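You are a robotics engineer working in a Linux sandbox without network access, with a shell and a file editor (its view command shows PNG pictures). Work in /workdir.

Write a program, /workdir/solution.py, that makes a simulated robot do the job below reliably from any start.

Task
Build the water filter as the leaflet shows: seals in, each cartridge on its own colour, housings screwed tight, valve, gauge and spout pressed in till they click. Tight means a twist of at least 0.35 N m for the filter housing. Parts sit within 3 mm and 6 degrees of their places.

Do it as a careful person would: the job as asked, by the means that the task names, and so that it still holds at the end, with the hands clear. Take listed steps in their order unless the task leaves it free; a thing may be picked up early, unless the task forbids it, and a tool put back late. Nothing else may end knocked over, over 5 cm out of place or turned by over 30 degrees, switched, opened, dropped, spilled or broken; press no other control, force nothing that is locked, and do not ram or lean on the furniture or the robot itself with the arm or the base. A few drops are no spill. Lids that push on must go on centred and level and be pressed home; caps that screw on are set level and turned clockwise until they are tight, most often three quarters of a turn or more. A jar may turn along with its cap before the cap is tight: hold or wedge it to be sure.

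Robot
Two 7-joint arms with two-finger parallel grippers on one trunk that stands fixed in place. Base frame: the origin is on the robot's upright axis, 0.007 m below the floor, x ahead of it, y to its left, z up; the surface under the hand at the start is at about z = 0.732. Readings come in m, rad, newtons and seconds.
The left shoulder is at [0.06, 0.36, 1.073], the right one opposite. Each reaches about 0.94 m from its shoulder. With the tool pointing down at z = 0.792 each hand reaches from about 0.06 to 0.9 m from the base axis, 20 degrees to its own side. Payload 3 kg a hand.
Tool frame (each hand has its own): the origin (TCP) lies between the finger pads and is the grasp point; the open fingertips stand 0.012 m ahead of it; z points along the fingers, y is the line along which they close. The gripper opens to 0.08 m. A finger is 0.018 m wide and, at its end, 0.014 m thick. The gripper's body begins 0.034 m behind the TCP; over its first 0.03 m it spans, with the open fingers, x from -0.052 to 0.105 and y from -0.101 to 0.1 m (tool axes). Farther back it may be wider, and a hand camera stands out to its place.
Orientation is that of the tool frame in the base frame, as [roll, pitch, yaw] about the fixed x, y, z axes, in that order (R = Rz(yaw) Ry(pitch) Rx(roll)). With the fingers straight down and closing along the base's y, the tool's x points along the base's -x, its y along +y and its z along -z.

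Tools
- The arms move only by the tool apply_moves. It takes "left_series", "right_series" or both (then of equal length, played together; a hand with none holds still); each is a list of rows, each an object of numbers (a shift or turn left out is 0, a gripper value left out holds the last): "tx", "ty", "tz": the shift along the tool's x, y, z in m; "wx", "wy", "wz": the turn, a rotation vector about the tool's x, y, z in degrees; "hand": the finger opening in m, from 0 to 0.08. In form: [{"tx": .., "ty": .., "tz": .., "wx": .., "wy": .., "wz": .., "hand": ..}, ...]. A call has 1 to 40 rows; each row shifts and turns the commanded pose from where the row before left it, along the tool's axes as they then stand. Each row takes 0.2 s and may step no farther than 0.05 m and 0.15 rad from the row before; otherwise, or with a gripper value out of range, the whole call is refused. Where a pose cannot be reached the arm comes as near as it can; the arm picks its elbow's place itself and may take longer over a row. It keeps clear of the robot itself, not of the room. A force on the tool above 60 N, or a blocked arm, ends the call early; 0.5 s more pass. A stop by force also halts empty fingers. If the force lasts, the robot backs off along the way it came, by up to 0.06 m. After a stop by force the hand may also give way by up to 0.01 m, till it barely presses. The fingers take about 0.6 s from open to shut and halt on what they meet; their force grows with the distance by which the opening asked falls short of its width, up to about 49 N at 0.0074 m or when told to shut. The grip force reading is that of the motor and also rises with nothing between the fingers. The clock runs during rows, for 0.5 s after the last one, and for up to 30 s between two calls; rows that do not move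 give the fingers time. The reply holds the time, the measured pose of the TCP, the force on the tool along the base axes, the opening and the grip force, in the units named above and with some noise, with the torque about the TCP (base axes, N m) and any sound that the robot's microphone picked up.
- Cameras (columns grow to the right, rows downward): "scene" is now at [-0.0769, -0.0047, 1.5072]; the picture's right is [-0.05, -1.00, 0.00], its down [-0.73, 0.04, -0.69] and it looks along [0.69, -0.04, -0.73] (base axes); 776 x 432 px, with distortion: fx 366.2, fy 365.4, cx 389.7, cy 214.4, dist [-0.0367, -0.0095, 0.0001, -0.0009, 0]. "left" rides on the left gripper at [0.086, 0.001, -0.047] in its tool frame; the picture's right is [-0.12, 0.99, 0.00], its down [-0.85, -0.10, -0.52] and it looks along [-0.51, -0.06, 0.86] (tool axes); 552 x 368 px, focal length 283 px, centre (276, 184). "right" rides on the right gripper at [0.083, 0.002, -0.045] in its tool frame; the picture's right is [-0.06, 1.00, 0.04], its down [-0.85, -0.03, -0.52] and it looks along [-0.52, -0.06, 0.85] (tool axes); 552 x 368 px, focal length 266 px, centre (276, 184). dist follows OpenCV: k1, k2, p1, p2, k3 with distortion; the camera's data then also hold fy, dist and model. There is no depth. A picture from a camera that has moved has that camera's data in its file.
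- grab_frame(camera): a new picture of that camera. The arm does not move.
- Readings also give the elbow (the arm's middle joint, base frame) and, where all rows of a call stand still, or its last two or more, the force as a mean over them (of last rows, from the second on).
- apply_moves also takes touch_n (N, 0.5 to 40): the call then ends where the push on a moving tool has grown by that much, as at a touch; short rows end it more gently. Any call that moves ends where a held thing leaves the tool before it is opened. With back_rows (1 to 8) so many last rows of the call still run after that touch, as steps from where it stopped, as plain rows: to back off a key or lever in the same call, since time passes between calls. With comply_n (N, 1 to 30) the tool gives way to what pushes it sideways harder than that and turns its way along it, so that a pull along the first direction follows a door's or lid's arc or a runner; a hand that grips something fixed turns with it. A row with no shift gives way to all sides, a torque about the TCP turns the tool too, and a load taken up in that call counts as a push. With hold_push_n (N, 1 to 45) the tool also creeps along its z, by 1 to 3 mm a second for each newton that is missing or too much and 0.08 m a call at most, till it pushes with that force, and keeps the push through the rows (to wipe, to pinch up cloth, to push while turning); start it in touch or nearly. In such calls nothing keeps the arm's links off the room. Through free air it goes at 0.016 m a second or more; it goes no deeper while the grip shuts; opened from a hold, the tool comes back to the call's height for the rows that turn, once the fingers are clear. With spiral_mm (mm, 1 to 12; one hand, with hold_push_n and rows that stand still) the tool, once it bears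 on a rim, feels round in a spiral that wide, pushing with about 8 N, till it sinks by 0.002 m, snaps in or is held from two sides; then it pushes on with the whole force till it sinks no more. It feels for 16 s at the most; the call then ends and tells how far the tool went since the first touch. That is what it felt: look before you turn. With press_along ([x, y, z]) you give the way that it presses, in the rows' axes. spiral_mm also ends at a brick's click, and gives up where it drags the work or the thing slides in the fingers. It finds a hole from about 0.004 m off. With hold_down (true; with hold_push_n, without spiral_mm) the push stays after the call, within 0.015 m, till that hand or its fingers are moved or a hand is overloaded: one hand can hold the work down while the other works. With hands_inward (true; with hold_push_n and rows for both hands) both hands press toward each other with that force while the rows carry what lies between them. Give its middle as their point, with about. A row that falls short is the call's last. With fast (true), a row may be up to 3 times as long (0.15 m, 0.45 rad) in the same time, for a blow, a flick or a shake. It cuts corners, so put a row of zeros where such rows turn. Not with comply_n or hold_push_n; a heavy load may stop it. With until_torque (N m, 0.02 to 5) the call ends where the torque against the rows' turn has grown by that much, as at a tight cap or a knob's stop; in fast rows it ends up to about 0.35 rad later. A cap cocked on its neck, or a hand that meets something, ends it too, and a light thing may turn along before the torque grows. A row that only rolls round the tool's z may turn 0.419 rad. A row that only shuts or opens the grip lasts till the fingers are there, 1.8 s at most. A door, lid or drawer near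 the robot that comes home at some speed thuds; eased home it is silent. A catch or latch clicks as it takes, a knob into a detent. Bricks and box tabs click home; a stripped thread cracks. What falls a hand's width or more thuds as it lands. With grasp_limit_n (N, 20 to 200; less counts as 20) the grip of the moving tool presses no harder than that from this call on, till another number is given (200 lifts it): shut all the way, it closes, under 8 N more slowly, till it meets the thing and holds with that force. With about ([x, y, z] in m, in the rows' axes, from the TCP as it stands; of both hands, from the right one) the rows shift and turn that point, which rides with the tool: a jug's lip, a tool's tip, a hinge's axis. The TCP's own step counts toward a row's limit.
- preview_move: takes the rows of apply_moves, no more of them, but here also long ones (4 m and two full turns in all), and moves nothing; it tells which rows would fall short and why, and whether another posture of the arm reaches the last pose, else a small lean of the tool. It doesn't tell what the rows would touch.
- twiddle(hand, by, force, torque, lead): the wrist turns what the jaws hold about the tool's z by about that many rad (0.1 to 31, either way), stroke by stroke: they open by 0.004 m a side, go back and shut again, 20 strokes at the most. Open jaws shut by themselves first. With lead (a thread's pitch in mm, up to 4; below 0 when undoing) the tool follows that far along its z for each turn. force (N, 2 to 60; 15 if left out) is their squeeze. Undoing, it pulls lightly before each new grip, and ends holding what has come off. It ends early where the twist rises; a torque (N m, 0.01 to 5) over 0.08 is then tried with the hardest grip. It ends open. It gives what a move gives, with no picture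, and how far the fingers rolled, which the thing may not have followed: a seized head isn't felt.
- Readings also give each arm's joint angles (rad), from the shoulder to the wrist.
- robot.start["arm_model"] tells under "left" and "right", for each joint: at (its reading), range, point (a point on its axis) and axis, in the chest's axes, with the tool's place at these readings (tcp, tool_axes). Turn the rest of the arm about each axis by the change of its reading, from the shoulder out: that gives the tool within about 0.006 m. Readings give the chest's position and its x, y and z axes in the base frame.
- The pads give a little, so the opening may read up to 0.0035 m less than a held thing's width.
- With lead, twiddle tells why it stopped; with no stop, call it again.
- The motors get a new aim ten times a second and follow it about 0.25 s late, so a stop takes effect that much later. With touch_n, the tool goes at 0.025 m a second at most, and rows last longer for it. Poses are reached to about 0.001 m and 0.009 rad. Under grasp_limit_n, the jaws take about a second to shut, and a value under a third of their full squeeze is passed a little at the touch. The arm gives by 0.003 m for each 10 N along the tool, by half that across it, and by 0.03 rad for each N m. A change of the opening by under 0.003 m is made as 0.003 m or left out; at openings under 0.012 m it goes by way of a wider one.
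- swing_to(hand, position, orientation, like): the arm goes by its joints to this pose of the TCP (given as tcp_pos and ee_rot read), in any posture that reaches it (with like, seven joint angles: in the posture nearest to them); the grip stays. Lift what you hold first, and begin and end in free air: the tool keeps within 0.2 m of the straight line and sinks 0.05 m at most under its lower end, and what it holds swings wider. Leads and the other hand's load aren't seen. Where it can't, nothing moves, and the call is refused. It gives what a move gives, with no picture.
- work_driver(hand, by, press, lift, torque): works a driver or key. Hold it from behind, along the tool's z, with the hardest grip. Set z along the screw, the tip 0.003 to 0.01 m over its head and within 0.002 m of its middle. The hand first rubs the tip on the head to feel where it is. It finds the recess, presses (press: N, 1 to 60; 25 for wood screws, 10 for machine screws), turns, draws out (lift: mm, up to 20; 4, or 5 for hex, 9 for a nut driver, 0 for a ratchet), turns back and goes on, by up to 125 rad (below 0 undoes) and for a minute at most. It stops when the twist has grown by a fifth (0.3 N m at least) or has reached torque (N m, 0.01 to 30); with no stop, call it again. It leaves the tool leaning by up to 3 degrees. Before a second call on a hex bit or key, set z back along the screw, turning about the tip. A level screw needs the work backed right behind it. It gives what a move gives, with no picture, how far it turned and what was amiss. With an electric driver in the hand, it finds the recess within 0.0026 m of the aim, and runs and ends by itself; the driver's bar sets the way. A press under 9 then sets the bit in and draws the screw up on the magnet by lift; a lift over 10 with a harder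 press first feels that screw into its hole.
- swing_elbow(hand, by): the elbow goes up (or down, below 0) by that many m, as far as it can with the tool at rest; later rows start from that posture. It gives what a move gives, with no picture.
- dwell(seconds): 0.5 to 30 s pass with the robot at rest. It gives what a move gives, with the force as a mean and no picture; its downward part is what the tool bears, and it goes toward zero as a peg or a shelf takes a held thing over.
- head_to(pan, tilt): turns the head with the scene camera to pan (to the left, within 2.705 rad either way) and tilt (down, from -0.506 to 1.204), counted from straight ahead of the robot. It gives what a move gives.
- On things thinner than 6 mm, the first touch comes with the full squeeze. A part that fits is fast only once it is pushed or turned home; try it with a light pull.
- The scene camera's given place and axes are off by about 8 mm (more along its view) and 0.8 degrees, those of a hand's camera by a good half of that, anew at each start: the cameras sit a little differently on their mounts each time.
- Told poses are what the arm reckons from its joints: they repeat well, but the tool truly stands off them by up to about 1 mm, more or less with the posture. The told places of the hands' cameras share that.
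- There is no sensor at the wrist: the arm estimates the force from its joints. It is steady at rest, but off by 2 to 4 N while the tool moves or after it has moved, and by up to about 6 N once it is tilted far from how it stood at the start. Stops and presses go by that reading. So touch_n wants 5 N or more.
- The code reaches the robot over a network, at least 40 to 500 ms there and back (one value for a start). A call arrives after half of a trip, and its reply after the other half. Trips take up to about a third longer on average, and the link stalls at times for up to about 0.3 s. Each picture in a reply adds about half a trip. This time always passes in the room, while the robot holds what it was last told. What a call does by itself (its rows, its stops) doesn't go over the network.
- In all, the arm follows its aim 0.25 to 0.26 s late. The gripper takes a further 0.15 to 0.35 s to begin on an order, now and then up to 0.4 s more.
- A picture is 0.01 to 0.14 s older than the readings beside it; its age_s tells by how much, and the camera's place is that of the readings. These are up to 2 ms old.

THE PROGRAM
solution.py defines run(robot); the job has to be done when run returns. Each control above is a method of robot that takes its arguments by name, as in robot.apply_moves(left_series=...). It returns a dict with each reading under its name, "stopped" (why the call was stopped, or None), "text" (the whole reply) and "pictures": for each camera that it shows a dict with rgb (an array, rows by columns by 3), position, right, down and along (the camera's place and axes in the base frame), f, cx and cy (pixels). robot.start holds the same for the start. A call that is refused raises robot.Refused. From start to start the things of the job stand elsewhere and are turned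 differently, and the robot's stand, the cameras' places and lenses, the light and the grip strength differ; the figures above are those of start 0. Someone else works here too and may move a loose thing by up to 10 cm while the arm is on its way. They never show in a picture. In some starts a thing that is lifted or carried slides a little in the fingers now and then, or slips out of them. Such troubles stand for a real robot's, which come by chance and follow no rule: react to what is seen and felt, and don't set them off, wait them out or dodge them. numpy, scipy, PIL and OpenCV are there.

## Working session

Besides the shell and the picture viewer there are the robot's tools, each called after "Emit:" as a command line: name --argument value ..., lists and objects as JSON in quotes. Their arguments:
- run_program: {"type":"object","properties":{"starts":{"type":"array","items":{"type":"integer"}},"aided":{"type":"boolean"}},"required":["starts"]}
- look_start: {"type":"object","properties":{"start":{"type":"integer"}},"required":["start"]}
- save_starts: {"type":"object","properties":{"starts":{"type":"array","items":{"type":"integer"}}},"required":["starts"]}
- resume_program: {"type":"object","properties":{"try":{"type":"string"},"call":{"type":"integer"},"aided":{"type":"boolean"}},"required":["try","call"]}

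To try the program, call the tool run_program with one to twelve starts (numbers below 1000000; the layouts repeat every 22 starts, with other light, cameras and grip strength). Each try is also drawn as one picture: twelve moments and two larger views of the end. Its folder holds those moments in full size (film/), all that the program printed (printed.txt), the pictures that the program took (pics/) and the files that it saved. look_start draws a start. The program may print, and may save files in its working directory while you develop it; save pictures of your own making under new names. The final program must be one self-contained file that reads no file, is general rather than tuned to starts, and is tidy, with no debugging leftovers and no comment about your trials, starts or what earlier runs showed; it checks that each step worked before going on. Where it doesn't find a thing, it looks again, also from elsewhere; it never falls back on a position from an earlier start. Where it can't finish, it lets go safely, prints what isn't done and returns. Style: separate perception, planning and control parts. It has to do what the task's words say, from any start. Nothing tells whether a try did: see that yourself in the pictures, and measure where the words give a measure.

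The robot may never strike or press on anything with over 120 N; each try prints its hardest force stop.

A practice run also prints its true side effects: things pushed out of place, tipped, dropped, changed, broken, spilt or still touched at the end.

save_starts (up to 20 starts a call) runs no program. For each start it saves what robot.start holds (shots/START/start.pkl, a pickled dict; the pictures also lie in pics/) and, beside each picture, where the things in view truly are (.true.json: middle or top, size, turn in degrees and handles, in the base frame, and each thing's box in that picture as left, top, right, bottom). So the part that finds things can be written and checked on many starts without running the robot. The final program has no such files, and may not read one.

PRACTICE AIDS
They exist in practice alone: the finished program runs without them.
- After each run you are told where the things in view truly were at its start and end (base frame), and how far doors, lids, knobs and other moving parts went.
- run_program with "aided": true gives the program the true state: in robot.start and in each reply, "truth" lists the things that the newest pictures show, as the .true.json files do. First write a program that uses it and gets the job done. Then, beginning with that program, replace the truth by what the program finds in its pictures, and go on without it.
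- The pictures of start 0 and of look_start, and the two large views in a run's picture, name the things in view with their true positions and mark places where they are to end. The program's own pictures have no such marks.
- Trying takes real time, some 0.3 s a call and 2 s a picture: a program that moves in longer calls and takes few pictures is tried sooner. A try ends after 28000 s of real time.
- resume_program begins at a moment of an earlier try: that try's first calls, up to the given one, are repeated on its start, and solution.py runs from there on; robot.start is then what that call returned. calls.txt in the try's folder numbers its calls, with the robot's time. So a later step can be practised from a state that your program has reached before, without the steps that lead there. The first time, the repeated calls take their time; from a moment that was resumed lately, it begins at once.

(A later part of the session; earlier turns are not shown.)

```bash
cd /workdir && cat src/c_things.py && cat src/b_models.py
```

```text
# ======================================================================================
# Models: the things
# ======================================================================================

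DOWN = np.diag([-1.0, 1.0, -1.0, 1.0])

# Red, green and blue as multiples of the table's.
PALETTE = {"table": (1, 1, 1), "white": (2.1, 2.05, 2.1), "black": (0.35, 0.35, 0.35), "blue": (0.55, 0.85, 1.55),
           "red": (1.4, 0.6, 0.6), "orange": (1.7, 1.0, 0.5), "wood": (1.5, 1.15, 0.88), "brass": (1.35, 1.05, 0.55),
           "paper": (1.8, 1.75, 1.75), "clear": (1, 1, 1), "metal": (0.65, 0.65, 0.65)}
COLOURS, TONES = list(PALETTE), np.array(list(PALETTE.values()))


def post(z0, z1, radius, colour, x=0, y=0, bore=0, rims=(-1, 1)):
    """An upright cylinder, given in millimetres."""
    return Cylinder(mm(x, y, z0), mm(x, y, z1), radius * MM, colour, bore * MM, rims)


def lying(tilt, height, roll=0.0):
    """The pose of a thing that lies with its axis tipped towards +x and its origin at the given height."""
    return pose(height * EZ) @ turned(EY, tilt) @ turned(EZ, roll)


@dataclass(eq=False)
class Grasp:
    """The tool's pose on a thing. To take a flat thing it aims lower by the sink, so that the fingertips touch down."""
    frame: np.ndarray
    width: float
    opening: float
    cost: float = 0.0
    sink: float = 0.0

    @property
    def tilt(self):
        return angle_between(self.frame[:3, 2], -EZ)

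    @property
    def release(self):
        """The opening at which the fingers just let go."""
        return min(self.width + 8 * MM, 2.05 * self.width, MAX_OPENING)


def grasps_at(point, width, turns, tilts, short=0.0, cost=0.0, play=9, lean=0):
    """Grasps whose fingers close level round a point; in millimetres and degrees.

    At no turn they close along y. A tilt takes the hand away from the thing's z axis, and it stays short of that axis.
    A lean turns all of this about x.
    """
    centre = pose(mm(*point)) @ turned(EX, lean * DEG)
    return [Grasp(centre @ turned(EZ, turn * DEG) @ pose(np.sign(tilt) * short * MM * EX) @ turned(EY, tilt * DEG) @ DOWN,
                  width * MM, min((width + 2 * play) * MM, MAX_OPENING), cost + 0.3 * abs(tilt * DEG))
            for turn, tilt in itertools.product(turns, tilts)]


def both_ways(*values):
    return sorted({sign * value for value in values for sign in (-1, 1)})


def wall_grasps():
    """Pinches on a seal's wall, with the lowest corner of the fingers level with its underside."""
    result = []
    for side, tilt in itertools.product((-1, 1), np.array(both_ways(0, 12, 24, 36)) * DEG):
        corner = 7 * np.tanh(tilt / (15 * DEG))
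        height = 0.8 + (9 - abs(corner)) * abs(np.sin(tilt))
        frame = pose(mm(0, side * 25.5, height)) @ turned(EY, tilt) @ DOWN @ pose(mm(corner, 0, -12))
        result.append(Grasp(frame, 6 * MM, 16 * MM, 8 * tilt ** 2, 1.8 * MM))
    return result


def valve_grasps(turns, tilts, **options):
    """Grasps between the end of the valve's outlet and the far side of its body."""
    result = []
    for turn in turns:
        across = heading((turn % 180 + 90) * DEG)
        outlet, body = np.array([-24, 5.5 * np.sign(across[1].round(6)), 0]), -9 * across
        result += grasps_at((outlet + body) / 2 + 36 * EZ, (outlet - body) @ across, (turn,), tilts, play=7, **options)
    return result


@dataclass(eq=False)
class Kind:
    """What a thing looks like, how it may rest on the table and how it may be held. Its origin is at its foot."""
    name: str
    solids: list
    rests: list
    holds: list = field(default_factory=list)
    round: bool = False
    usual: int = 2
    wobble: float = 0.01
    bulk: list = field(default_factory=list)
    gleam: list = field(default_factory=list)

    def __post_init__(self):
        self.rests = [shifted(rest, -apply(rest, self.middle) * (1, 1, 0)) for rest in self.rests]

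    @cached_property
    def balls(self):
        return np.vstack([solid.balls() for solid in self.solids])

    @cached_property
    def middle(self):
        return (self.balls[:, :3].min(0) + self.balls[:, :3].max(0)) / 2

    @cached_property
    def corners(self):
        points, radii = self.balls[:, :3], self.balls[:, 3:]
        return np.array(list(itertools.product(*zip((points - radii).min(0), (points + radii).max(0)))))

    @cached_property
    def reach(self):
        return (norm(self.balls[:, :3] - self.middle) + 1.5 * self.balls[:, 3]).max()

    @cached_property
    def mark(self):
        """The solid whose colour tells most."""
        return min(self.solids, key=lambda solid: solid.colour == "white")

    @cached_property
    def grain(self):
        """How finely it has to be searched for."""
        return max(2.5 * MM, self.reach / 28)

    def distance(self, points):
        return np.min([solid.distance(points) for solid in self.solids + self.bulk], axis=0)

    def lowest(self, frame):
        """The height of its lowest point."""
        return min(solid.lowest(frame) for solid in self.solids)

    def room(self, balls):
        return (self.distance(balls[..., :3]) - balls[..., 3]).min(-1)

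    @cached_property
    def grasps(self):
        """The holds at which nothing but the pads touches the thing."""
        return [grasp for grasp in self.holds
                if self.room(carried(grasp.frame, finger_balls(grasp.width + 3 * MM))) > -1.2 * MM
                and self.room(carried(grasp.frame, np.vstack([PALM_BALLS, CAMERA_BALLS]))) > 3 * MM]

    def spins(self, frame, count=72):
        """All poses that mean the same for this kind."""
        return frame @ turned(EZ, circle(count if self.round else 1))


SOCKETS = {"black": mm(0, 22, 0), "white": mm(-86, 22, 0), "orange": mm(86, 22, 0)}
PORTS = {"valve": mm(-115, -44, 0), "gauge": mm(-43, -44, 0), "spout": mm(115, -44, 0)}
COLLAR_TOP, REST_TOP, HOUSING_HEIGHT = mm(42, 14, 128)


def base_solids():
    solids = [RoundedBox(mm(-134.5, -63.5, 4), mm(134.5, 63.5, 28), 4 * MM, "white")]
    for colour, (x, y, _) in SOCKETS.items():
        solids += [post(28, 42, 36, "white", x / MM, y / MM, bore=31.3, rims=(1,)), post(28, 47.5, 6.2, colour, x / MM, y / MM)]
    return solids + [post(28, 44, 10.8, colour, x / MM, y / MM) for colour, (x, y, _) in zip(("blue", "black", "metal"), PORTS.values())]


def spout_solids(colour, share=1.0):
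    bend = [mm(30 - 30 * np.cos(angle), 0, 121.5 + 30 * np.sin(angle)) for angle in np.linspace(0, np.pi, 9)]
    line = [mm(0, 0, 48), *bend, mm(60, 0, 113)]
    return ([post(0, 18, 4.75 * share, colour), post(18, 48, 9 * share, colour)]
            + [Cylinder(a, b, 4.5 * MM * share, colour, rims=()) for a, b in zip(line, line[1:])])


def bend_grasps():
    """Grasps from the side all round the spout's bend, for when it lies flat."""
    return [replace(grasp, frame=pose(mm(30, 0, 121.5)) @ turned(EY, angle * DEG) @ grasp.frame) for angle in range(0, 181, 30)
            for grasp in grasps_at((-30, 0, 0), 9, (90, 270), both_ways(70, 90, 110), short=9, cost=1 + angle / 60)]


ALL_ROUND = range(0, 360, 30)
ANY_TILT = both_ways(0, 10, 20, 30, 42, 54, 66, 78, 90)
SOME_TILT = both_ways(20, 30, 42, 54, 66)
STEEP_TILT = both_ways(42, 54, 66, 78, 90, 105, 120)
FROM_BELOW = both_ways(105, 120, 135, 148)

BASE = Kind("base", base_solids(), [np.eye(4)],
            [grasp for x in (0, -86, 86) for grasp in
             grasps_at((x, 22, 44), 72, range(0, 360, 15), both_ways(0, 12, 24, 36), cost=abs(x) / 100)]
            + [grasp for port in PORTS.values() for grasp in
               grasps_at(port / MM + 45 * EZ, 21.6, range(0, 360, 20), both_ways(0, 18, 36), cost=2.5)])
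SEAL = Kind("seal", [post(0, 4, 28.5, "red", bore=22.5)], [pose(REST_TOP * EZ), np.eye(4)], wall_grasps(), round=True)
CARTRIDGES = {colour: Kind(f"{colour} cartridge", [post(0, 100, 19.5, colour, bore=7)], [np.eye(4), lying(np.pi / 2, 19.5 * MM)],
                           grasps_at((0, 0, 86), 39, (0,), ANY_TILT, play=12)
                           + grasps_at((0, 0, 92), 39, (0,), STEEP_TILT, short=9, cost=0.8)
                           + grasps_at((0, 0, 60), 39, (0,), STEEP_TILT, cost=0.3, play=12), round=True, usual=1)
              for colour in SOCKETS}
HOUSING = Kind("housing", [post(108, 126.5, 28.3, "blue"), post(126.5, 128, 26.5, "blue", rims=()),
                           post(12, 15, 28.7, "blue", bore=27.5), post(0, 108, 28.5, "clear", rims=(-1,))],
               [lying(np.pi / 2, 28.7 * MM), np.eye(4), lying(np.pi, HOUSING_HEIGHT)],
               grasps_at((0, 0, 119), 58, (0,), ANY_TILT, short=2, play=11)
               + [grasp for height in (95, 70) for grasp in
                  grasps_at((0, 0, height), 57.4, (0,), STEEP_TILT, short=6, cost=0.2, play=11)]
               + grasps_at((0, 0, 30), 57.4, (0,), FROM_BELOW, short=6, cost=1.5, play=11), round=True)
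VALVE = Kind("valve", [post(0, 18, 4.75, "white"), post(18, 45, 9, "white"), Box(mm(-16, -3.5, 46), mm(7, 3.5, 53), "blue"),
                       Cylinder(mm(-24, 0, 35), mm(-7, 0, 35), 5.5 * MM, "white", rims=(-1,))],
             [lying(np.pi / 2, 9 * MM, side * np.pi / 2) for side in (-1, 1)] + [lying(np.pi / 2, 9 * MM)],
             grasps_at((0, 0, 36), 18, (0, 180), ANY_TILT) + grasps_at((0, 0, 36), 18, (0, 180), STEEP_TILT, short=6.5, cost=0.2)
             + valve_grasps((90, 270), ANY_TILT, cost=0.2) + valve_grasps((90, 270), STEEP_TILT, short=6.5, cost=0.3)
             + grasps_at((0, 0, 36), 18, both_ways(17, 163), SOME_TILT, cost=0.6)
             + valve_grasps(both_ways(45, 60, 75, 105, 120, 135), SOME_TILT, cost=0.9)
             + valve_grasps((90, 270), both_ways(135, 148), short=6.5, cost=0.8)
             + grasps_at((0, 0, 6), 9.5, (0, 90, 180, 270), both_ways(78, 90) + FROM_BELOW, short=6.5, cost=0.8, play=7))
GAUGE = Kind("gauge", [post(25, 43, 17, "black"), post(43, 43.5, 15.3, "white", rims=(1,)), post(0, 18, 4.75, "brass"),
                       post(18, 25, 7.6, "brass")],
             [lying(66 * DEG, 4.3 * MM), lying(np.pi / 2, 17 * MM), lying(np.pi, 43.5 * MM)],
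             grasps_at((0, 0, 36), 34, (0,), ANY_TILT + both_ways(105, 120))
             + grasps_at((0, 0, 35), 34, (0,), STEEP_TILT, short=6, cost=0.4, play=6)
             + grasps_at((0, -22, 34), 18.5, (0, 180), both_ways(0, 15, 30), short=6, cost=1, play=7, lean=90), round=True)
DIAL_MARKS = mm(0, 0, 43.5) + MM * np.vstack([np.arange(2, 11)[:, None] * heading(210 * DEG),
                                              11.8 * heading(np.arange(-30, 211, 30) * DEG)])
SPOUT = Kind("spout", spout_solids("metal"), [lying(92.5 * DEG, 11 * MM, side * 88.5 * DEG) for side in (-1, 1)],
             grasps_at((0, 0, 127), 9, (0, 180), both_ways(0, 15, 30, 45))
             + grasps_at((0, 0, 112), 9, ALL_ROUND, STEEP_TILT, cost=0.4)
             + grasps_at((0, 0, 36), 18, ALL_ROUND, STEEP_TILT, short=7, cost=0.4) + bend_grasps(),
             gleam=spout_solids("white", 0.48))
BLOCK = Kind("block", [Box(mm(-22, -100, 4), mm(22, 100, 22), "wood"), Box(mm(-30, -100, 0), mm(30, 100, 4), "wood")], [np.eye(4)])
SPOUT_IN_BLOCK = turned(EZ, circle(2)) @ pose(mm(-1, 70, 6.5)) @ turned(EY, 3 * DEG)
REST = Kind("rest", [Box(mm(-125, -12.5, 0), mm(125, 12.5, 14), "wood")], [np.eye(4)])
BOARD = pose(mm(0, -96, 1)) @ turned(EX, -29.5 * DEG)
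LEAFLET = Kind("leaflet", [Box(mm(-210, 0, 0), mm(210, 2, 303), "paper", BOARD),
                           Box(mm(-210, -94, 0), mm(210, 96, 2), "paper")], [np.eye(4)],
               bulk=[Box(mm(-140, -30, 0), mm(140, 0, 240), "paper", pose(mm(0, 96, 0)) @ turned(EX, 10 * DEG)),
                     Box(mm(-210, -94, 0), mm(210, 96, 12), "paper")])
UNSEEN = Kind("space not yet seen", [Box((0.22, -0.9, 0), (1.4, 0.9, 0.29), "clear")], [np.eye(4)])


@dataclass(eq=False)
class Thing:
    kind: Kind
    pose: np.ndarray

    @property
    def middle(self):
        return apply(self.pose, self.kind.middle)

    @property
    def looks(self):
        """The solids that show. Of chrome that lies flat, only the gleam along its middle does."""
        return self.kind.gleam if self.kind.gleam and abs(self.pose[2, 1]) > 0.8 else self.kind.solids

    def overlaps(self, thing):
        if thing.kind is self.kind and norm(thing.middle - self.middle) < 0.65 * self.kind.reach:
            return True
        balls = carried(inverse(thing.pose) @ self.pose, self.kind.balls)
        return np.mean(thing.kind.distance(balls[:, :3]) < np.maximum(balls[:, 3] - 8 * MM, 0.5 * MM)) > 0.12


@dataclass(eq=False)
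class Seat:
    """Where a part belongs on the base.

    The heights are those of its foot: at the end, at rest by itself, surely inside, at the entry, and clear of everything.
    """
    name: str
    kind: Kind
    spot: np.ndarray
    home: float
    loose: float
    inside: float
    mouth: float
    clear: float

    def frame(self, base, height):
        return base.pose @ pose(self.spot + height * EZ)

    def distance(self, base, thing):
        """How far a thing's middle is from this seat's axis."""
        return norm((thing.middle - place(self.frame(base, 0)))[:2])

    def holds(self, base, part, leeway=1.0):
        """Tells whether a part stands upright in this seat, at whatever depth."""
        miss = inverse(self.frame(base, 0)) @ part.pose
        return norm(miss[:2, 3]) < 3.2 * MM * leeway and angle_between(miss[:3, 2], EZ) < 6 * DEG * leeway


FITTINGS = (VALVE, GAUGE, SPOUT)
SEATS = [*(Seat(f"seal at the {colour} spigot", SEAL, spot, *mm(28, 41.5, 100, 43, 100)) for colour, spot in SOCKETS.items()),
         *(Seat(f"{colour} cartridge", CARTRIDGES[colour], spot, *mm(28, 28, 39, 50, 135)) for colour, spot in SOCKETS.items()),
         *(Seat(f"housing at the {colour} spigot", HOUSING, spot, *mm(32, 38, 38.5, 41, 150)) for colour, spot in SOCKETS.items()),
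         *(Seat(kind.name, kind, PORTS[kind.name], *mm(28, 30, 36, 44, 100)) for kind in FITTINGS)]


# ======================================================================================
# Models: the robot
# ======================================================================================

MAX_OPENING = 80 * MM


def ball_grid(xs, ys, zs, radius):
    return mm(*[(x, y, z, radius) for x in xs for y in ys for z in zs])


# In the tool's frame; the finger's y counts outward from the face of its pad.
FINGER_BALLS = np.vstack([ball_grid((-6.5, 6.5), (2.5, 11.5), (9.5, -3.5), 2.5), ball_grid((-2, 2), (7,), (4,), 7),
                          ball_grid((-3, 3), (13,), (-11,), 7), ball_grid((-3, 3), (17,), (-20, -28), 8)])
CAMERA_BALLS = mm((93, 0, -66, 25), (68, 0, -79, 11), (50, 0, -87, 11))
PALM_BALLS = np.vstack([ball_grid((-9, 9), np.linspace(-92, 92, 11), (-46,), 13),
                        ball_grid((0,), np.linspace(-80, 80, 7), (-68, -93), 26),
                        ball_grid((-42,), (-6, 6), (-55, -73), 14), ball_grid((-22, 22), (-22, 22), (-124,), 20),
                        ball_grid((0,), (-70, 70), (-133,), 27), ball_grid((0,), (0,), (-100,), 34),
                        ball_grid((0,), (0,), (-150, -180, -210, -240), 52)])
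TRUNK_BALLS = np.vstack([ball_grid((0,), (-120, 120), (700, 850, 1000), 170), ball_grid((-50,), (0,), (1250, 1450), 150)])


def finger_balls(opening):
    """Both fingers' balls in the tool's frame, for one opening or an array of them."""
    one = FINGER_BALLS + np.asarray(opening)[..., None, None] * np.array([0, 0.5, 0, 0])
    return np.concatenate([one, one * (1, -1, 1, 1)], -2)


def hand_balls(opening):
    fingers = finger_balls(opening)
    rigid = np.vstack([PALM_BALLS, CAMERA_BALLS])
    return np.concatenate([fingers, np.broadcast_to(rigid, fingers.shape[:-2] + rigid.shape)], -2)


class Arm:
    """Kinematics of one arm, as a product of turns about its joints' axes."""

    SWIVELS = np.array([0, 4, -4, 10, -10, 18, -18, 28, -28, 40, -40, 55, -55, 75, -75, 100, -100, 135, -135, 180]) * DEG
    LEVERS = np.array([0.75, 0.75, 0.5, 0.55, 0.25, 0.25, 0.12])
    STRAIGHT_ELBOW = 0.47

    def __init__(self, start, hand):
        model = start["arm_model"][hand]
        chest = pose_from_axes(start["chest position"], start["chest axes"])
        self.zero, self.limits = np.array(model["at"]), np.array(model["range"])
        self.points, self.axes = apply(chest, model["point"]), unit(np.array(model["axis"]) @ chest[:3, :3].T)
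        self.zero_tool = chest @ pose_from_axes(model["tcp"], model["tool_axes"])
        self.shoulder, elbow, wrist = self.points[[1, 3, 5]]
        forearm = self.axes[4] * np.sign(self.axes[4] @ (wrist - elbow))
        upper = self.points[2] - self.shoulder
        self.links = [(1, self.shoulder + share * upper, 0.075) for share in (0, 0.3, 0.6)]
        self.links += [(2, self.shoulder + 0.85 * upper, 0.065)]
        self.links += [(2, elbow + side * self.axes[3], 0.064) for side in (-0.055, 0.055)]
        self.links += [(3, wrist - back * forearm, 0.062) for back in (0.33, 0.28, 0.22)]
        self.links += [(4, wrist - back * forearm + side * self.axes[5], radius)
                       for back, radius in ((0.16, 0.045), (0.11, 0.04), (0.06, 0.04), (0, 0.06)) for side in (-0.075, 0.075)]
        self.links += [(5, wrist, 0.062)]

    def frames(self, joints):
        """How each link has moved from the model's posture."""
        frame, result = np.eye(4), []
        for axis, point, angle in zip(self.axes, self.points, np.moveaxis(joints - self.zero, -1, 0)):
            axes = about(axis, angle)
            frame = frame @ pose(point - axes @ point, axes)
            result.append(frame)
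        return result

    def tool(self, joints):
        return self.frames(joints)[-1] @ self.zero_tool

    def shape(self, joints):
        """The tool's pose and the balls of the links."""
        frames = self.frames(joints)
        balls = [carried(frames[link], np.array([[*point, radius]])) for link, point, radius in self.links]
        return frames[-1] @ self.zero_tool, np.concatenate(balls, -2)

    def turn_pair(self, first, u, v):
        """Both pairs of angles by which two neighbouring joints bring u onto v; NaN where there are none."""
        a, b = self.axes[first], self.axes[first + 1]
        rest = (u * u).sum(-1) - (v @ a) ** 2 - (u @ b) ** 2
        across = np.sqrt(np.where(rest > -1e-6, np.maximum(rest, 0), np.nan))[..., None] * np.cross(a, b)
        middle = (v @ a)[..., None] * a + (u @ b)[..., None] * b + np.stack([across, -across])
        return angle_about(a, middle, v), angle_about(b, u, middle)

    def solve(self, tools):
        """Postures for a stack of poses: one for each swivel of the elbow and each branch, NaN where none exists."""
        axes, points = self.axes, self.points
        moves = tools @ inverse(self.zero_tool)
        shoulder = apply(inverse(moves), self.shoulder[None])[:, 0] - points[6]
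        roll = angle_about(axes[6], shoulder, points[5] - points[6])[:, None] + self.SWIVELS
        seen = (about(axes[6], roll) @ shoulder[:, None, :, None])[..., 0] + points[6] - points[5]
        upper, fore = self.shoulder - points[3], points[5] - points[3]
        cosine = (upper @ upper + fore @ fore - (seen * seen).sum(-1)) / (2 * norm(upper) * norm(fore))
        bent = angle_about(axes[3], fore, upper)
        elbow = bent - np.sign(bent) * np.arccos(np.where(np.abs(cosine) < 1, cosine, np.nan))
        twist, bend = self.turn_pair(4, seen, about(axes[3], -elbow) @ upper - fore)
        result = np.full((2,) + twist.shape + (7,), np.nan)
        index = np.nonzero(np.isfinite(twist))
        outer = [elbow[index[1:]], twist[index], bend[index], roll[index[1:]]]
        inner = moves[index[1], :3, :3]
        for axis, angle in zip(axes[:2:-1], outer[::-1]):
            inner = inner @ about(axis, -angle)
        pan, lift = self.inner_pair(inner @ axes[2])
        swivel = angle_about(axes[2], axes[3],
                             (about(axes[1], -lift) @ about(axes[0], -pan) @ (inner @ axes[3])[..., None])[..., 0])
        result[(slice(None),) + index] = np.stack(np.broadcast_arrays(pan, lift, swivel, *outer), -1)
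        middle = self.limits.mean(1)
        result = middle + wrap(result + self.zero - middle)
        return np.moveaxis(result, 2, 0).reshape(len(tools), -1, 7)

    def inner_pair(self, upper_arm):
        return self.turn_pair(0, np.broadcast_to(self.axes[2], upper_arm.shape), upper_arm)

    def strain(self, joints):
        """How awkward postures are; infinite at the joints' limits and for a straight arm."""
        room = np.minimum(joints - self.limits[:, 0], self.limits[:, 1] - joints)
        room[..., 3] = np.minimum(room[..., 3], joints[..., 3] - self.STRAIGHT_ELBOW)
        cost = 0.2 * joints[..., 0] ** 2 + 0.25 * joints[..., 2] ** 2 + 0.12 * joints[..., 4] ** 2
        cost += 12 * (np.maximum(0.5 - room, 0) ** 2).sum(-1)
        return np.where(room.min(-1) > 0.14, cost, np.inf)

    def travel(self, a, b):
        """About how far the arm's farthest point goes between two postures."""
        return norm((a - b) * self.LEVERS)
```

```bash
cd /workdir && cat src/m_planning.py && cat src/n_moves.py
```

```text
# ======================================================================================
# Planning
# ======================================================================================

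FAR = 0.05
FINGERS = 2 * len(FINGER_BALLS)
APPROACH = 0.06
LIFT = 0.07


class Failure(Exception):
    """A step could not be planned or did not work."""


@dataclass
class Limb:
    """One arm as it stands: its joints, its tool's pose, its opening and what it holds."""
    arm: Arm
    joints: np.ndarray
    tool: np.ndarray
    opening: float
    load: Thing = None
    grasp: Grasp = None

    def put(self, tool):
        self.tool = tool
        if self.load:
            self.load.pose = tool @ inverse(self.grasp.frame)

    def carried_balls(self):
        """Balls of the hand and its load, in the tool's frame."""
        balls = hand_balls(self.opening)
        return balls if self.load is None else np.vstack([balls, carried(inverse(self.grasp.frame), self.load.kind.balls)])

    def balls(self, joints=None):
        tool, links = self.arm.shape(self.joints if joints is None else joints)
        return np.concatenate([carried(tool, self.carried_balls()), links], -2)


@dataclass
class Stop:
    """A short straight path of the tool, with a posture for each of its poses."""
    hand: str
    tools: np.ndarray
    joints: np.ndarray
    cost: float


def batches(indices, size=500):
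    return [indices[start:start + size] for start in range(0, len(indices), size)]


def crowding(room, least, ample):
    """The cost of having little room; infinite below the least."""
    return np.where(room < least, np.inf, 2.5 * np.clip((ample - room) / (ample - least), 0, 1) ** 2)


class Planner:
    """Finds postures and ways for the arms among the things of a world."""

    def __init__(self, world, limbs):
        self.world, self.limbs, self.random = world, limbs, np.random.default_rng(0)

    def rooms(self, balls, skip=(), table=True):
        """The free room round each ball, as far as it matters."""
        flat = balls.reshape(-1, 4)
        room = np.minimum(self.world.ground_distance(flat[:, :3], table) - flat[:, 3] + 1.5 * MM, FAR)
        loads = [limb.load for limb in self.limbs.values()]
        for thing in self.world.things:
            if thing not in skip and thing not in loads:
                near = np.nonzero(norm(flat[:, :3] - thing.middle) - flat[:, 3] < thing.kind.reach + FAR)[0]
                if len(near):
                    distance = thing.kind.distance(apply(inverse(thing.pose), flat[near, :3]))
                    room[near] = np.minimum(room[near], distance - flat[near, 3])
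        return room.reshape(balls.shape[:-1])

    def hand_cost(self, tools, openings, skip=(), touched=(), floor=0.0):
        """How tight it is for the hand along paths of poses (paths by poses); the fingers may meet what is touched."""
        costs = np.zeros(len(tools))
        for batch in batches(np.arange(len(tools))):
            balls = hand_balls(np.broadcast_to(openings[batch, None], tools[batch].shape[:-2]))
            balls = np.concatenate([apply(tools[batch], balls[..., :3]), balls[..., 3:]], -1)
            fingers = self.rooms(balls[..., :FINGERS, :], (*skip, *touched), table=False).min((-1, -2))
            fingers[(balls[..., 2] - balls[..., 3]).min((-1, -2)) < floor] = 0
            palm = self.rooms(balls[..., FINGERS:, :], skip).min((-1, -2))
            costs[batch] = 0.6 * crowding(fingers, 2.2 * MM, 7 * MM) + crowding(palm, 4 * MM, 18 * MM)
        return costs

    def arm_room(self, hand, joints):
        """The room that the links have from the things, and the hand from the robot's own body."""
        tool, links = self.limbs[hand].arm.shape(joints)
        front = carried(tool, np.vstack([CAMERA_BALLS, PALM_BALLS[:22:3]]))
        own = np.minimum(ball_gap(front, links[..., :-3, :]), ball_gap(np.concatenate([front, links[..., 6:, :]], -2), TRUNK_BALLS))
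        return np.minimum(self.rooms(links).min(-1), own + 0.01)

    def postures(self, hand, paths, rounds, avoid=None, haste=0.1):
        """The best postures along each path of poses (paths by poses) and their costs; each round tries one more."""
        limb = self.limbs[hand]
        options = limb.arm.solve(paths.reshape(-1, 4, 4)).reshape(*paths.shape[:2], -1, 7)
        strain = limb.arm.strain(options).max(1) + haste * np.nan_to_num(limb.arm.travel(options[:, 0], limb.joints))
        strain[~(np.abs(np.diff(options, axis=1)).max((1, 3), initial=0) < 0.9)] = np.inf
        joints, costs = np.full(paths.shape[:2] + (7,), np.nan), np.full(len(paths), np.inf)
        for _ in range(rounds):
            best = strain.argmin(1)
            rows = np.nonzero(strain.min(1) < costs)[0]
            if not len(rows):
                break
            chosen = options[rows, :, best[rows]]
            room = self.arm_room(hand, chosen).min(-1)
            if avoid is not None:
                room = np.minimum(room, ball_gap(limb.balls(chosen), avoid).min(-1) - 0.01)
            total = strain[rows, best[rows]] + crowding(room, 0.003, 0.05)
            better = total < costs[rows]
            costs[rows[better]], joints[rows[better]] = total[better], chosen[better]
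            strain[rows] = np.where(limb.arm.travel(options[rows, 0], chosen[:, None, 0]) < 0.15, np.inf, strain[rows])
        return joints, costs

    def stops(self, hand, paths, costs, **options):
        """The best postures along the paths whose costs are finite, and the costs with theirs added."""
        joints = np.full(paths.shape[:2] + (7,), np.nan)
        costs, live = np.array(costs, float), np.nonzero(np.isfinite(costs))[0]
        for batch in batches(live):
            joints[batch], extra = self.postures(hand, paths[batch], 3 if len(live) > 400 else 10, **options)
            costs[batch] += extra
        return joints, costs

    def best_stop(self, hand, paths, costs, **options):
        joints, costs = self.stops(hand, paths, costs, **options)
        best = costs.argmin()
        return Stop(hand, paths[best], joints[best], costs[best]) if np.isfinite(costs[best]) else None

    # ---- ways between postures

    def posture_room(self, hand, joints):
        limb = self.limbs[hand]
        balls = limb.balls(joints)
        room = np.minimum(self.rooms(balls).min(-1), self.arm_room(hand, joints) + 0.015)
        return np.minimum(room, ball_gap(balls, self.limbs[other(hand)].balls()) - 0.01)

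    def route(self, hand, goal):
        """Postures that lead to the goal, joined by straight lines in the joints' space; None if there is no way."""
        tries = ((0.03, 30), (0.03, 80), (0.02, 30), (0.02, 80), (0.012, 30), (0.012, 80))
        return next(filter(None, (self.route_within(hand, goal, margin, count) for margin, count in tries)), None)

    def route_within(self, hand, goal, margin, count):
        """A route that keeps a margin except near its ends, among so many scattered postures."""
        arm, start = self.limbs[hand].arm, self.limbs[hand].joints
        ends = np.array([start, goal])
        end_rooms = self.posture_room(hand, ends)

        def free(joints):
            allowed = end_rooms - 0.003 + 0.1 * arm.travel(joints[:, None], ends)
            return self.posture_room(hand, joints) >= np.minimum(allowed.min(1), margin)

        def clear(a, b):
            shares = np.linspace(0, 1, int(arm.travel(a, b) / 0.012) + 3)[1:-1, None]
            return all(free(a + part * (b - a)).all() for part in (shares[2::5], shares) if len(part))

        if clear(start, goal):
            return [goal]
        nodes = self.via_postures(arm, start, goal, count)
        nodes = np.vstack([ends, nodes[free(nodes)]])
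        way = lazy_path(arm.travel(nodes[:, None], nodes) + 0.15, lambda i, j: clear(nodes[i], nodes[j]))
        return way and list(nodes[way[1:]])

    def via_postures(self, arm, start, goal, count):
        """Postures worth passing through: raised ones near the straight way, and scattered ones."""
        line = start + np.linspace(0, 1, 5)[:, None] * (goal - start)
        raised = np.vstack([line - lift * np.eye(7)[1] for lift in (0.12, 0.3, 0.55)])
        tools = arm.tool(np.array([start, goal]))
        away = [np.array([shifted(tool, height * EZ) for height in (0.05, 0.12, 0.22, 0.34)] + [backed(tool, 0.08)]) for tool in tools]
        options = [arm.solve(poses) for poses in away]
        near = [option[np.nan_to_num(arm.travel(option, end), nan=9).argmin()] for group, end in zip(options, (start, goal))
                for option in group]
        loose = self.random.choice(raised, count)
        loose = loose + self.random.normal(size=(count, 7)) * (0.3, 0.2, 0.25, 0.3, 0.5, 0.4, 0.6)
        nodes = np.vstack([raised, near, loose])
        return nodes[np.isfinite(arm.strain(nodes))]

    def rest_posture(self, hand):
        """The arm drawn aside, out of the other's way and out of the head camera's view."""
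        side = 1 if hand == "left" else -1
        tools = np.array([[pose((x, side * 0.5, self.world.table + 0.44)) @ turned(EZ, yaw) @ DOWN]
                          for x in (0.3, 0.36) for yaw in (-1.2, 0, 1.2)])
        return self.best_stop(hand, tools, np.repeat([0.0, 0.3], 3), haste=0.5).joints[0]

    # ---- places to look from

    def viewpoint(self, hand, points, mount, distance=0.22, elevation=55 * DEG, unlike=(), unrolled=(), work=()):
        """A posture from which the hand's camera sees the points.

        The view is unlike the given directions, and the picture's right is unlike the unrolled ones.
        It leaves the other arm room for the postures of its work.
        """
        limb, target = self.limbs[hand], np.mean(points, axis=0)
        sides = np.array([np.cos(up) * heading(azimuth) + np.sin(up) * EZ
                          for up in np.array([8, 22, 38, 54, 70]) * DEG for azimuth in circle(16)] + [EZ])
        ranges = distance * np.array([1, 1.25, 1.6, 2.1])
        sides, ranges = np.tile(sides, (len(ranges), 1)), np.repeat(ranges, len(sides))
        eyes = target + ranges[:, None] * sides
        worker = replace(self.limbs[other(hand)], load=None)
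        busy = np.vstack(worker.balls(np.vstack([worker.joints, *work])))
        seen = np.mean([self.world.visible(np.tile(point, (len(eyes), 1)), eyes, busy, slack=0.025) for point in points], axis=0)
        costs = 2.5 * np.log(ranges / distance) + 1.2 * (np.arcsin(sides[:, 2]) - elevation) ** 2 + 6 * (1 - seen)
        for side in unlike:
            costs += 2.5 * (sides @ unit(side)) ** 4
        rolls = turned(EZ, circle(8))
        for batch in np.array_split(np.argsort(costs), 5):
            tools = (pose(eyes[batch], axes_along(-sides[batch]))[:, None] @ rolls @ inverse(mount)).reshape(-1, 1, 4, 4)
            balls = carried(tools[:, 0], limb.carried_balls())
            room = np.minimum(self.rooms(balls).min(-1), ball_gap(balls, busy) - 0.02)
            total = np.repeat(costs[batch], len(rolls)) + crowding(room, 0.018, 0.045)
            for right in unrolled:
                total += 2.5 * np.maximum(tools[:, 0, :3, 1] @ right, 0) ** 2
            stop = self.best_stop(hand, tools, total, avoid=busy, haste=0.8)
            if stop:
                return stop
        return None


def lazy_path(lengths, clear):
    """The shortest path from node 0 to node 1, asking as few edges as needed whether they are clear."""
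    queue, done = [(lengths[0, 1], 0.0, [0])], set()
    for _ in range(400):
        while queue and queue[0][2][-1] in done:
            heapq.heappop(queue)
        if not queue:
            break
        _, length, way = heapq.heappop(queue)
        if len(way) > 1 and not clear(*way[-2:]):
            continue
        if way[-1] == 1:
            return way
        done.add(way[-1])
        for node in set(range(len(lengths))) - done:
            total = length + lengths[way[-1], node]
            heapq.heappush(queue, (total + lengths[node, 1] * (node != 1), total, way + [node]))
    return None


DETOUR, TOO_HARD = 3.0, 6.5
FINGERTIPS = Grasp(pose(12.1 * MM * EZ) @ DOWN, 15 * MM, 22 * MM)


@dataclass
class Hold:
    """A way to take or leave a thing: the tool's poses and postures when drawn back, at the thing, and after the move."""
    hand: str
    grasp: Grasp
    tools: np.ndarray
    joints: np.ndarray
    cost: float

    @property
    def frame(self):
        return self.tools[1] @ inverse(self.grasp.frame)


class Station:
    """What it costs to take or leave a thing, by hand, by pose of the thing and by grasp."""

    def __init__(self, planner, thing, frames, grasps, rise=LIFT, extra=0.0, leaving=False, touched=(), back=0.0):
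        tools = frames[:, None] @ np.array([grasp.frame for grasp in grasps])
        paths = np.stack([backed(tools, APPROACH), backed(tools, APPROACH / 2), tools,
                          raised(backed(tools, back / 2), rise / 2), raised(backed(tools, back), rise)], 2).reshape(-1, 5, 4, 4)
        costs = (np.broadcast_to(extra, (2, *tools.shape[:2])) + [grasp.cost for grasp in grasps]).reshape(2, -1)
        costs[:, paths[:, 2, 2, 2] > 0.3] = np.inf
        openings = np.tile([grasp.release if leaving else grasp.opening for grasp in grasps], len(frames))
        live = np.isfinite(costs).any(0)
        costs[:, live] += planner.hand_cost(paths[live], openings[live], (thing,), touched, thing.kind.lowest(frames[0]))
        joints, costs = zip(*(planner.stops(hand, paths[:, ::2], cost) for hand, cost in zip(HANDS, costs)))
        self.grasps, self.paths = grasps, paths[:, ::2].reshape(*tools.shape[:2], 3, 4, 4)
        self.joints, self.costs = np.reshape(joints, (2, *tools.shape[:2], 3, 7)), np.reshape(costs, (2, *tools.shape[:2]))

    def best(self, extra=0.0):
        """The cheapest hold, given further costs by hand, pose and grasp; None if there is none."""
        total = self.costs + extra
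        hand, frame, grasp = index = np.unravel_index(total.argmin(), total.shape)
        if np.isfinite(total[index]):
            return Hold(HANDS[hand], self.grasps[grasp], self.paths[frame, grasp], self.joints[index], total[index])
        return None

    @property
    def least(self):
        return self.costs.min(1, keepdims=True)


def only(hand):
    return np.where(np.array(HANDS) == hand, 0, np.inf)[:, None, None]


class Tactician:
    """Chooses hands, grasps and places for moving things."""

    def __init__(self, planner):
        self.planner, self.world = planner, planner.world

    def standing_cost(self, thing, frames, least, ample, skip=()):
        """How tight it is for the thing itself at each pose."""
        balls = carried(frames, thing.kind.balls)
        return crowding(self.planner.rooms(balls, (thing, *skip), table=False).min(-1), least, ample)

    def taking(self, thing):
        """Taking a thing where it is: straight up or, if there is no room for that, back along the way that the hand came."""
        under = REST if thing.middle[2] < self.world.table + REST_TOP + 6 * MM else BASE
        station = partial(Station, self.planner, thing, thing.kind.spins(thing.pose), thing.kind.grasps,
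                          touched=self.world.all_of(REST, under) if thing.kind is SEAL else ())
        upward = station()
        return upward if upward.costs.min() < np.inf or thing.kind is SPOUT else station(rise=3 * MM, back=APPROACH)

    def seating(self, thing, seat, grasps, turns=24):
        """Setting a part loosely into its seat. A fitting may go in at any turn, since it can be turned there."""
        base = self.world.base
        spins = wrap(circle(turns))
        frames = seat.frame(base, seat.loose) @ turned(EZ, spins)
        extra = np.zeros(len(spins))
        if not thing.kind.round:
            extra = (spins != 0) * 2.0 + 0.5 * np.abs(spins) + self.standing_cost(thing, frames, 4 * MM, 10 * MM, (base,))
        return Station(self.planner, thing, frames, grasps, seat.clear - seat.loose, extra[:, None], leaving=True,
                       touched=(base,) if thing.kind is SEAL else ())

    def spots(self, thing, count=400):
        """Resting poses on free parts of the table, with their costs."""
        kind, random = thing.kind, np.random.default_rng(0)
        rests = np.array([rest for rest in kind.rests[:2] if kind.lowest(rest) < 2 * MM])
        x, y, yaw = random.uniform((0.4, -0.5, -np.pi), (0.8, 0.5, np.pi), (6 * count, 3)).T
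        frames = flat_pose(x, y, self.world.table, yaw) @ rests[random.integers(len(rests), size=len(x))]
        costs = self.standing_cost(thing, frames, 0.02, FAR) + np.where(self.world.on_table(place(frames)), 0, np.inf)
        best = np.argsort(costs, kind="stable")[:count]
        return frames[best], costs[best]

    def probe(self):
        """A way to set the fingertips on a free part of the table, near the base."""
        patch = Thing(SEAL, np.eye(4))
        frames, costs = self.spots(patch)
        costs = costs + 5 * norm(place(frames) - place(self.world.base.pose))
        return Station(self.planner, patch, frames, [FINGERTIPS], extra=costs[:, None]).best()

    def detour(self, thing, grasps, before, after):
        """The best way to set a thing down so as to take it anew; None if there is none.

        Before and after are costs by hand and grasp: of the given grasps so far, and of the kind's grasps from then on.
        """
        spots, costs = self.spots(thing)
        frames = thing.kind.spins(spots[:, None], 4)
        spins = frames.shape[1]
        leaving = Station(self.planner, thing, np.vstack(frames), grasps, extra=costs.repeat(spins)[:, None] + before, leaving=True)
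        chosen = np.argsort(leaving.costs.min((0, 2)).reshape(-1, spins).min(1))[:100]
        again = Station(self.planner, thing, np.vstack(frames[chosen]), thing.kind.grasps, extra=after + DETOUR)
        onward = np.full(len(spots), np.inf)
        onward[chosen] = again.costs.min((0, 2)).reshape(-1, spins).min(1)
        return leaving.best(onward.repeat(spins)[:, None])

    def pick(self, thing, seat, reluctance):
        """The hold in which to take a part that is bound for a seat, and the one to set it down in if that is better by far enough."""
        grasps = thing.kind.grasps
        taking, seating = self.taking(thing), self.seating(thing, seat, grasps)
        direct = (taking.least + seating.least).min() - reluctance
        if taking.costs.min() + seating.costs.min() + 2 * DETOUR < direct:
            easiest = np.argsort(taking.costs.min((0, 1)))[:6]
            leaving = self.detour(thing, [grasps[index] for index in easiest], taking.least[..., easiest], seating.least)
            if leaving and leaving.cost < direct:
                return taking.best(only(leaving.hand) + [0 if grasp is leaving.grasp else np.inf for grasp in grasps]), leaving
        return taking.best(seating.least), None

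    def along(self, thing, ways, grasps, extra=0.0, moving=()):
        """The best hold that takes a thing along one of the ways (ways by poses), with others moving along."""
        tools = (ways[:, None] @ np.array([grasp.frame for grasp in grasps])[:, None]).reshape(-1, *ways.shape[1:])
        paths = np.concatenate([backed(tools[:, :1], APPROACH), tools, backed(tools[:, -1:], APPROACH)], 1)
        openings = np.tile([grasp.release for grasp in grasps], len(ways))
        costs = (np.broadcast_to(extra, len(ways))[:, None] + [grasp.cost for grasp in grasps]).ravel()
        costs += np.maximum(self.planner.hand_cost(paths[:, :2], openings, (thing,)),
                            self.planner.hand_cost(paths[:, 2:], openings, (thing, *moving)))
        joints, costs = map(np.array, zip(*(self.planner.stops(hand, paths, costs, haste=0.3) for hand in HANDS)))
        hand, best = np.unravel_index(costs.argmin(), costs.shape)
        return Hold(HANDS[hand], grasps[best % len(grasps)], paths[best], joints[hand, best], costs[hand, best])

    def stroke(self, thing, turn, grasps):
        """A hold that turns an upright thing about its axis by as much of the given angle as can be; and that angle."""
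        starts, found = thing.kind.spins(thing.pose, 24), []
        for share in (1, 0.75, 0.55, 0.4, 0.28, 0.18):
            loss = 2.5 * np.log(1 / share) + (share < 1)
            if all(hold.cost > loss + 0.5 for hold, _ in found):
                angles = np.linspace(0, share * turn, int(abs(share * turn) / 0.4) + 2)
                found.append((self.along(thing, starts[:, None] @ turned(EZ, angles), grasps, loss), angles[-1]))
        hold, angle = min(found, key=lambda option: option[0].cost)
        if hold.cost == np.inf:
            raise Failure(f"no hand can turn the {thing.kind.name}")
        return hold, angle

    def overreach(self, frames, seats):
        """For each pose of the base, a rough cost of how far a wrist has to go from a shoulder to work at the seats."""
        shoulders = np.array([limb.arm.shoulder for limb in self.planner.limbs.values()])
        needs = [norm(apply(frames, seat.spot + wrists)[..., None, :] - shoulders).min((-1, -2)) - easy
                 for seat in seats for wrists, easy in WRISTS[seat.kind]]
        return 250 * np.max(needs, axis=0, initial=0)

    def handy(self, kind):
        """The grasps in which a kind can be taken with ease, where it is or from elsewhere on the table."""
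        part = Thing(kind, np.eye(4))
        frames = np.vstack(kind.spins(self.spots(part, 80)[0][:, None], 4))
        stations = [Station(self.planner, part, frames, kind.grasps), *map(self.taking, self.world.loose(kind))]
        return [grasp for grasp, *costs in zip(kind.grasps, *(station.costs.min((0, 1)) for station in stations)) if min(costs) < 4]

    def hardship(self, frames, seats):
        """For each pose of the base, what the hardest of the work at the seats would cost."""
        if seats[0].kind not in FITTINGS:
            return self.overreach(frames, seats)
        world, before, costs = self.world, self.world.base.pose, np.zeros(len(frames))
        for seat in seats:
            part, handy = Thing(seat.kind, np.eye(4)), self.handy(seat.kind) or seat.kind.grasps
            for index, frame in enumerate(frames):
                world.move_base(frame)
                pressing = self.seating(part, seat, part.kind.grasps, 24 if part.kind.round else 1)
                costs[index] = max(costs[index], pressing.costs.min() + self.seating(part, seat, handy).costs.min())
            world.move_base(before)
        return costs

    def drag(self, handle, seats):
        """A hold on the handle that moves the base to where the work at the seats is easier; None if there is no need or way."""
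        base, random, count = self.world.base, self.planner.random, 2500
        now = self.hardship(base.pose[None], seats)[0]
        if now < TOO_HARD:
            return None
        shifts, yaws = random.laplace(0, 0.07, (count, 3)) * (1, 1, 0), wrap(random.laplace(0, 0.6, count))
        shares = np.linspace(0, 1, 7)
        ways = shifted(base.pose @ turned(EZ, yaws[:, None] * shares), shifts[:, None] * shares[:, None])
        costs = np.where(self.world.on_table(place(ways[:, -1])), 5 * norm(shifts) + 0.7 * np.abs(yaws), np.inf)
        costs += self.standing_cost(base, ways[:, 2:], 6 * MM, 30 * MM, self.world.mounted).mean(1)
        likely = np.argsort(costs + self.overreach(ways[:, -1], seats) / 2 + random.uniform(0, 3, count))[:20]
        hardships = self.hardship(ways[likely, -1], seats)
        ways, costs = ways[likely], costs[likely] + np.where(hardships < now - 2, hardships, np.inf)
        best = np.argsort(costs)[:5]
        ways = handle.kind.spins((ways[best] @ inverse(base.pose) @ handle.pose)[:, :, None], 24).swapaxes(1, 2)
        hold = self.along(handle, np.vstack(ways), [grasp for grasp in handle.kind.grasps if grasp.tilt < 40 * DEG],
                          costs[best].repeat(ways.shape[1]), (base, *self.world.mounted))
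        return hold if hold.cost < np.inf else None


def wrist_points(tilt=0.0, *sides):
    """Where the wrist is, from a spot of the base, when the hand works there tilted towards each of the sides; in degrees."""
    return 0.05 * EZ + 0.207 * (np.cos(tilt * DEG) * EZ + np.sin(tilt * DEG) * heading(np.array(sides or [0]) * DEG))


WRISTS = {HOUSING: [(wrist_points(), 0.77)], VALVE: [(wrist_points(60, 180, 225, 270), 0.72), (wrist_points(25, 250), 0.73)],
          GAUGE: [(wrist_points(30, 270), 0.73)], SPOUT: [(wrist_points(), 0.78)]}
```

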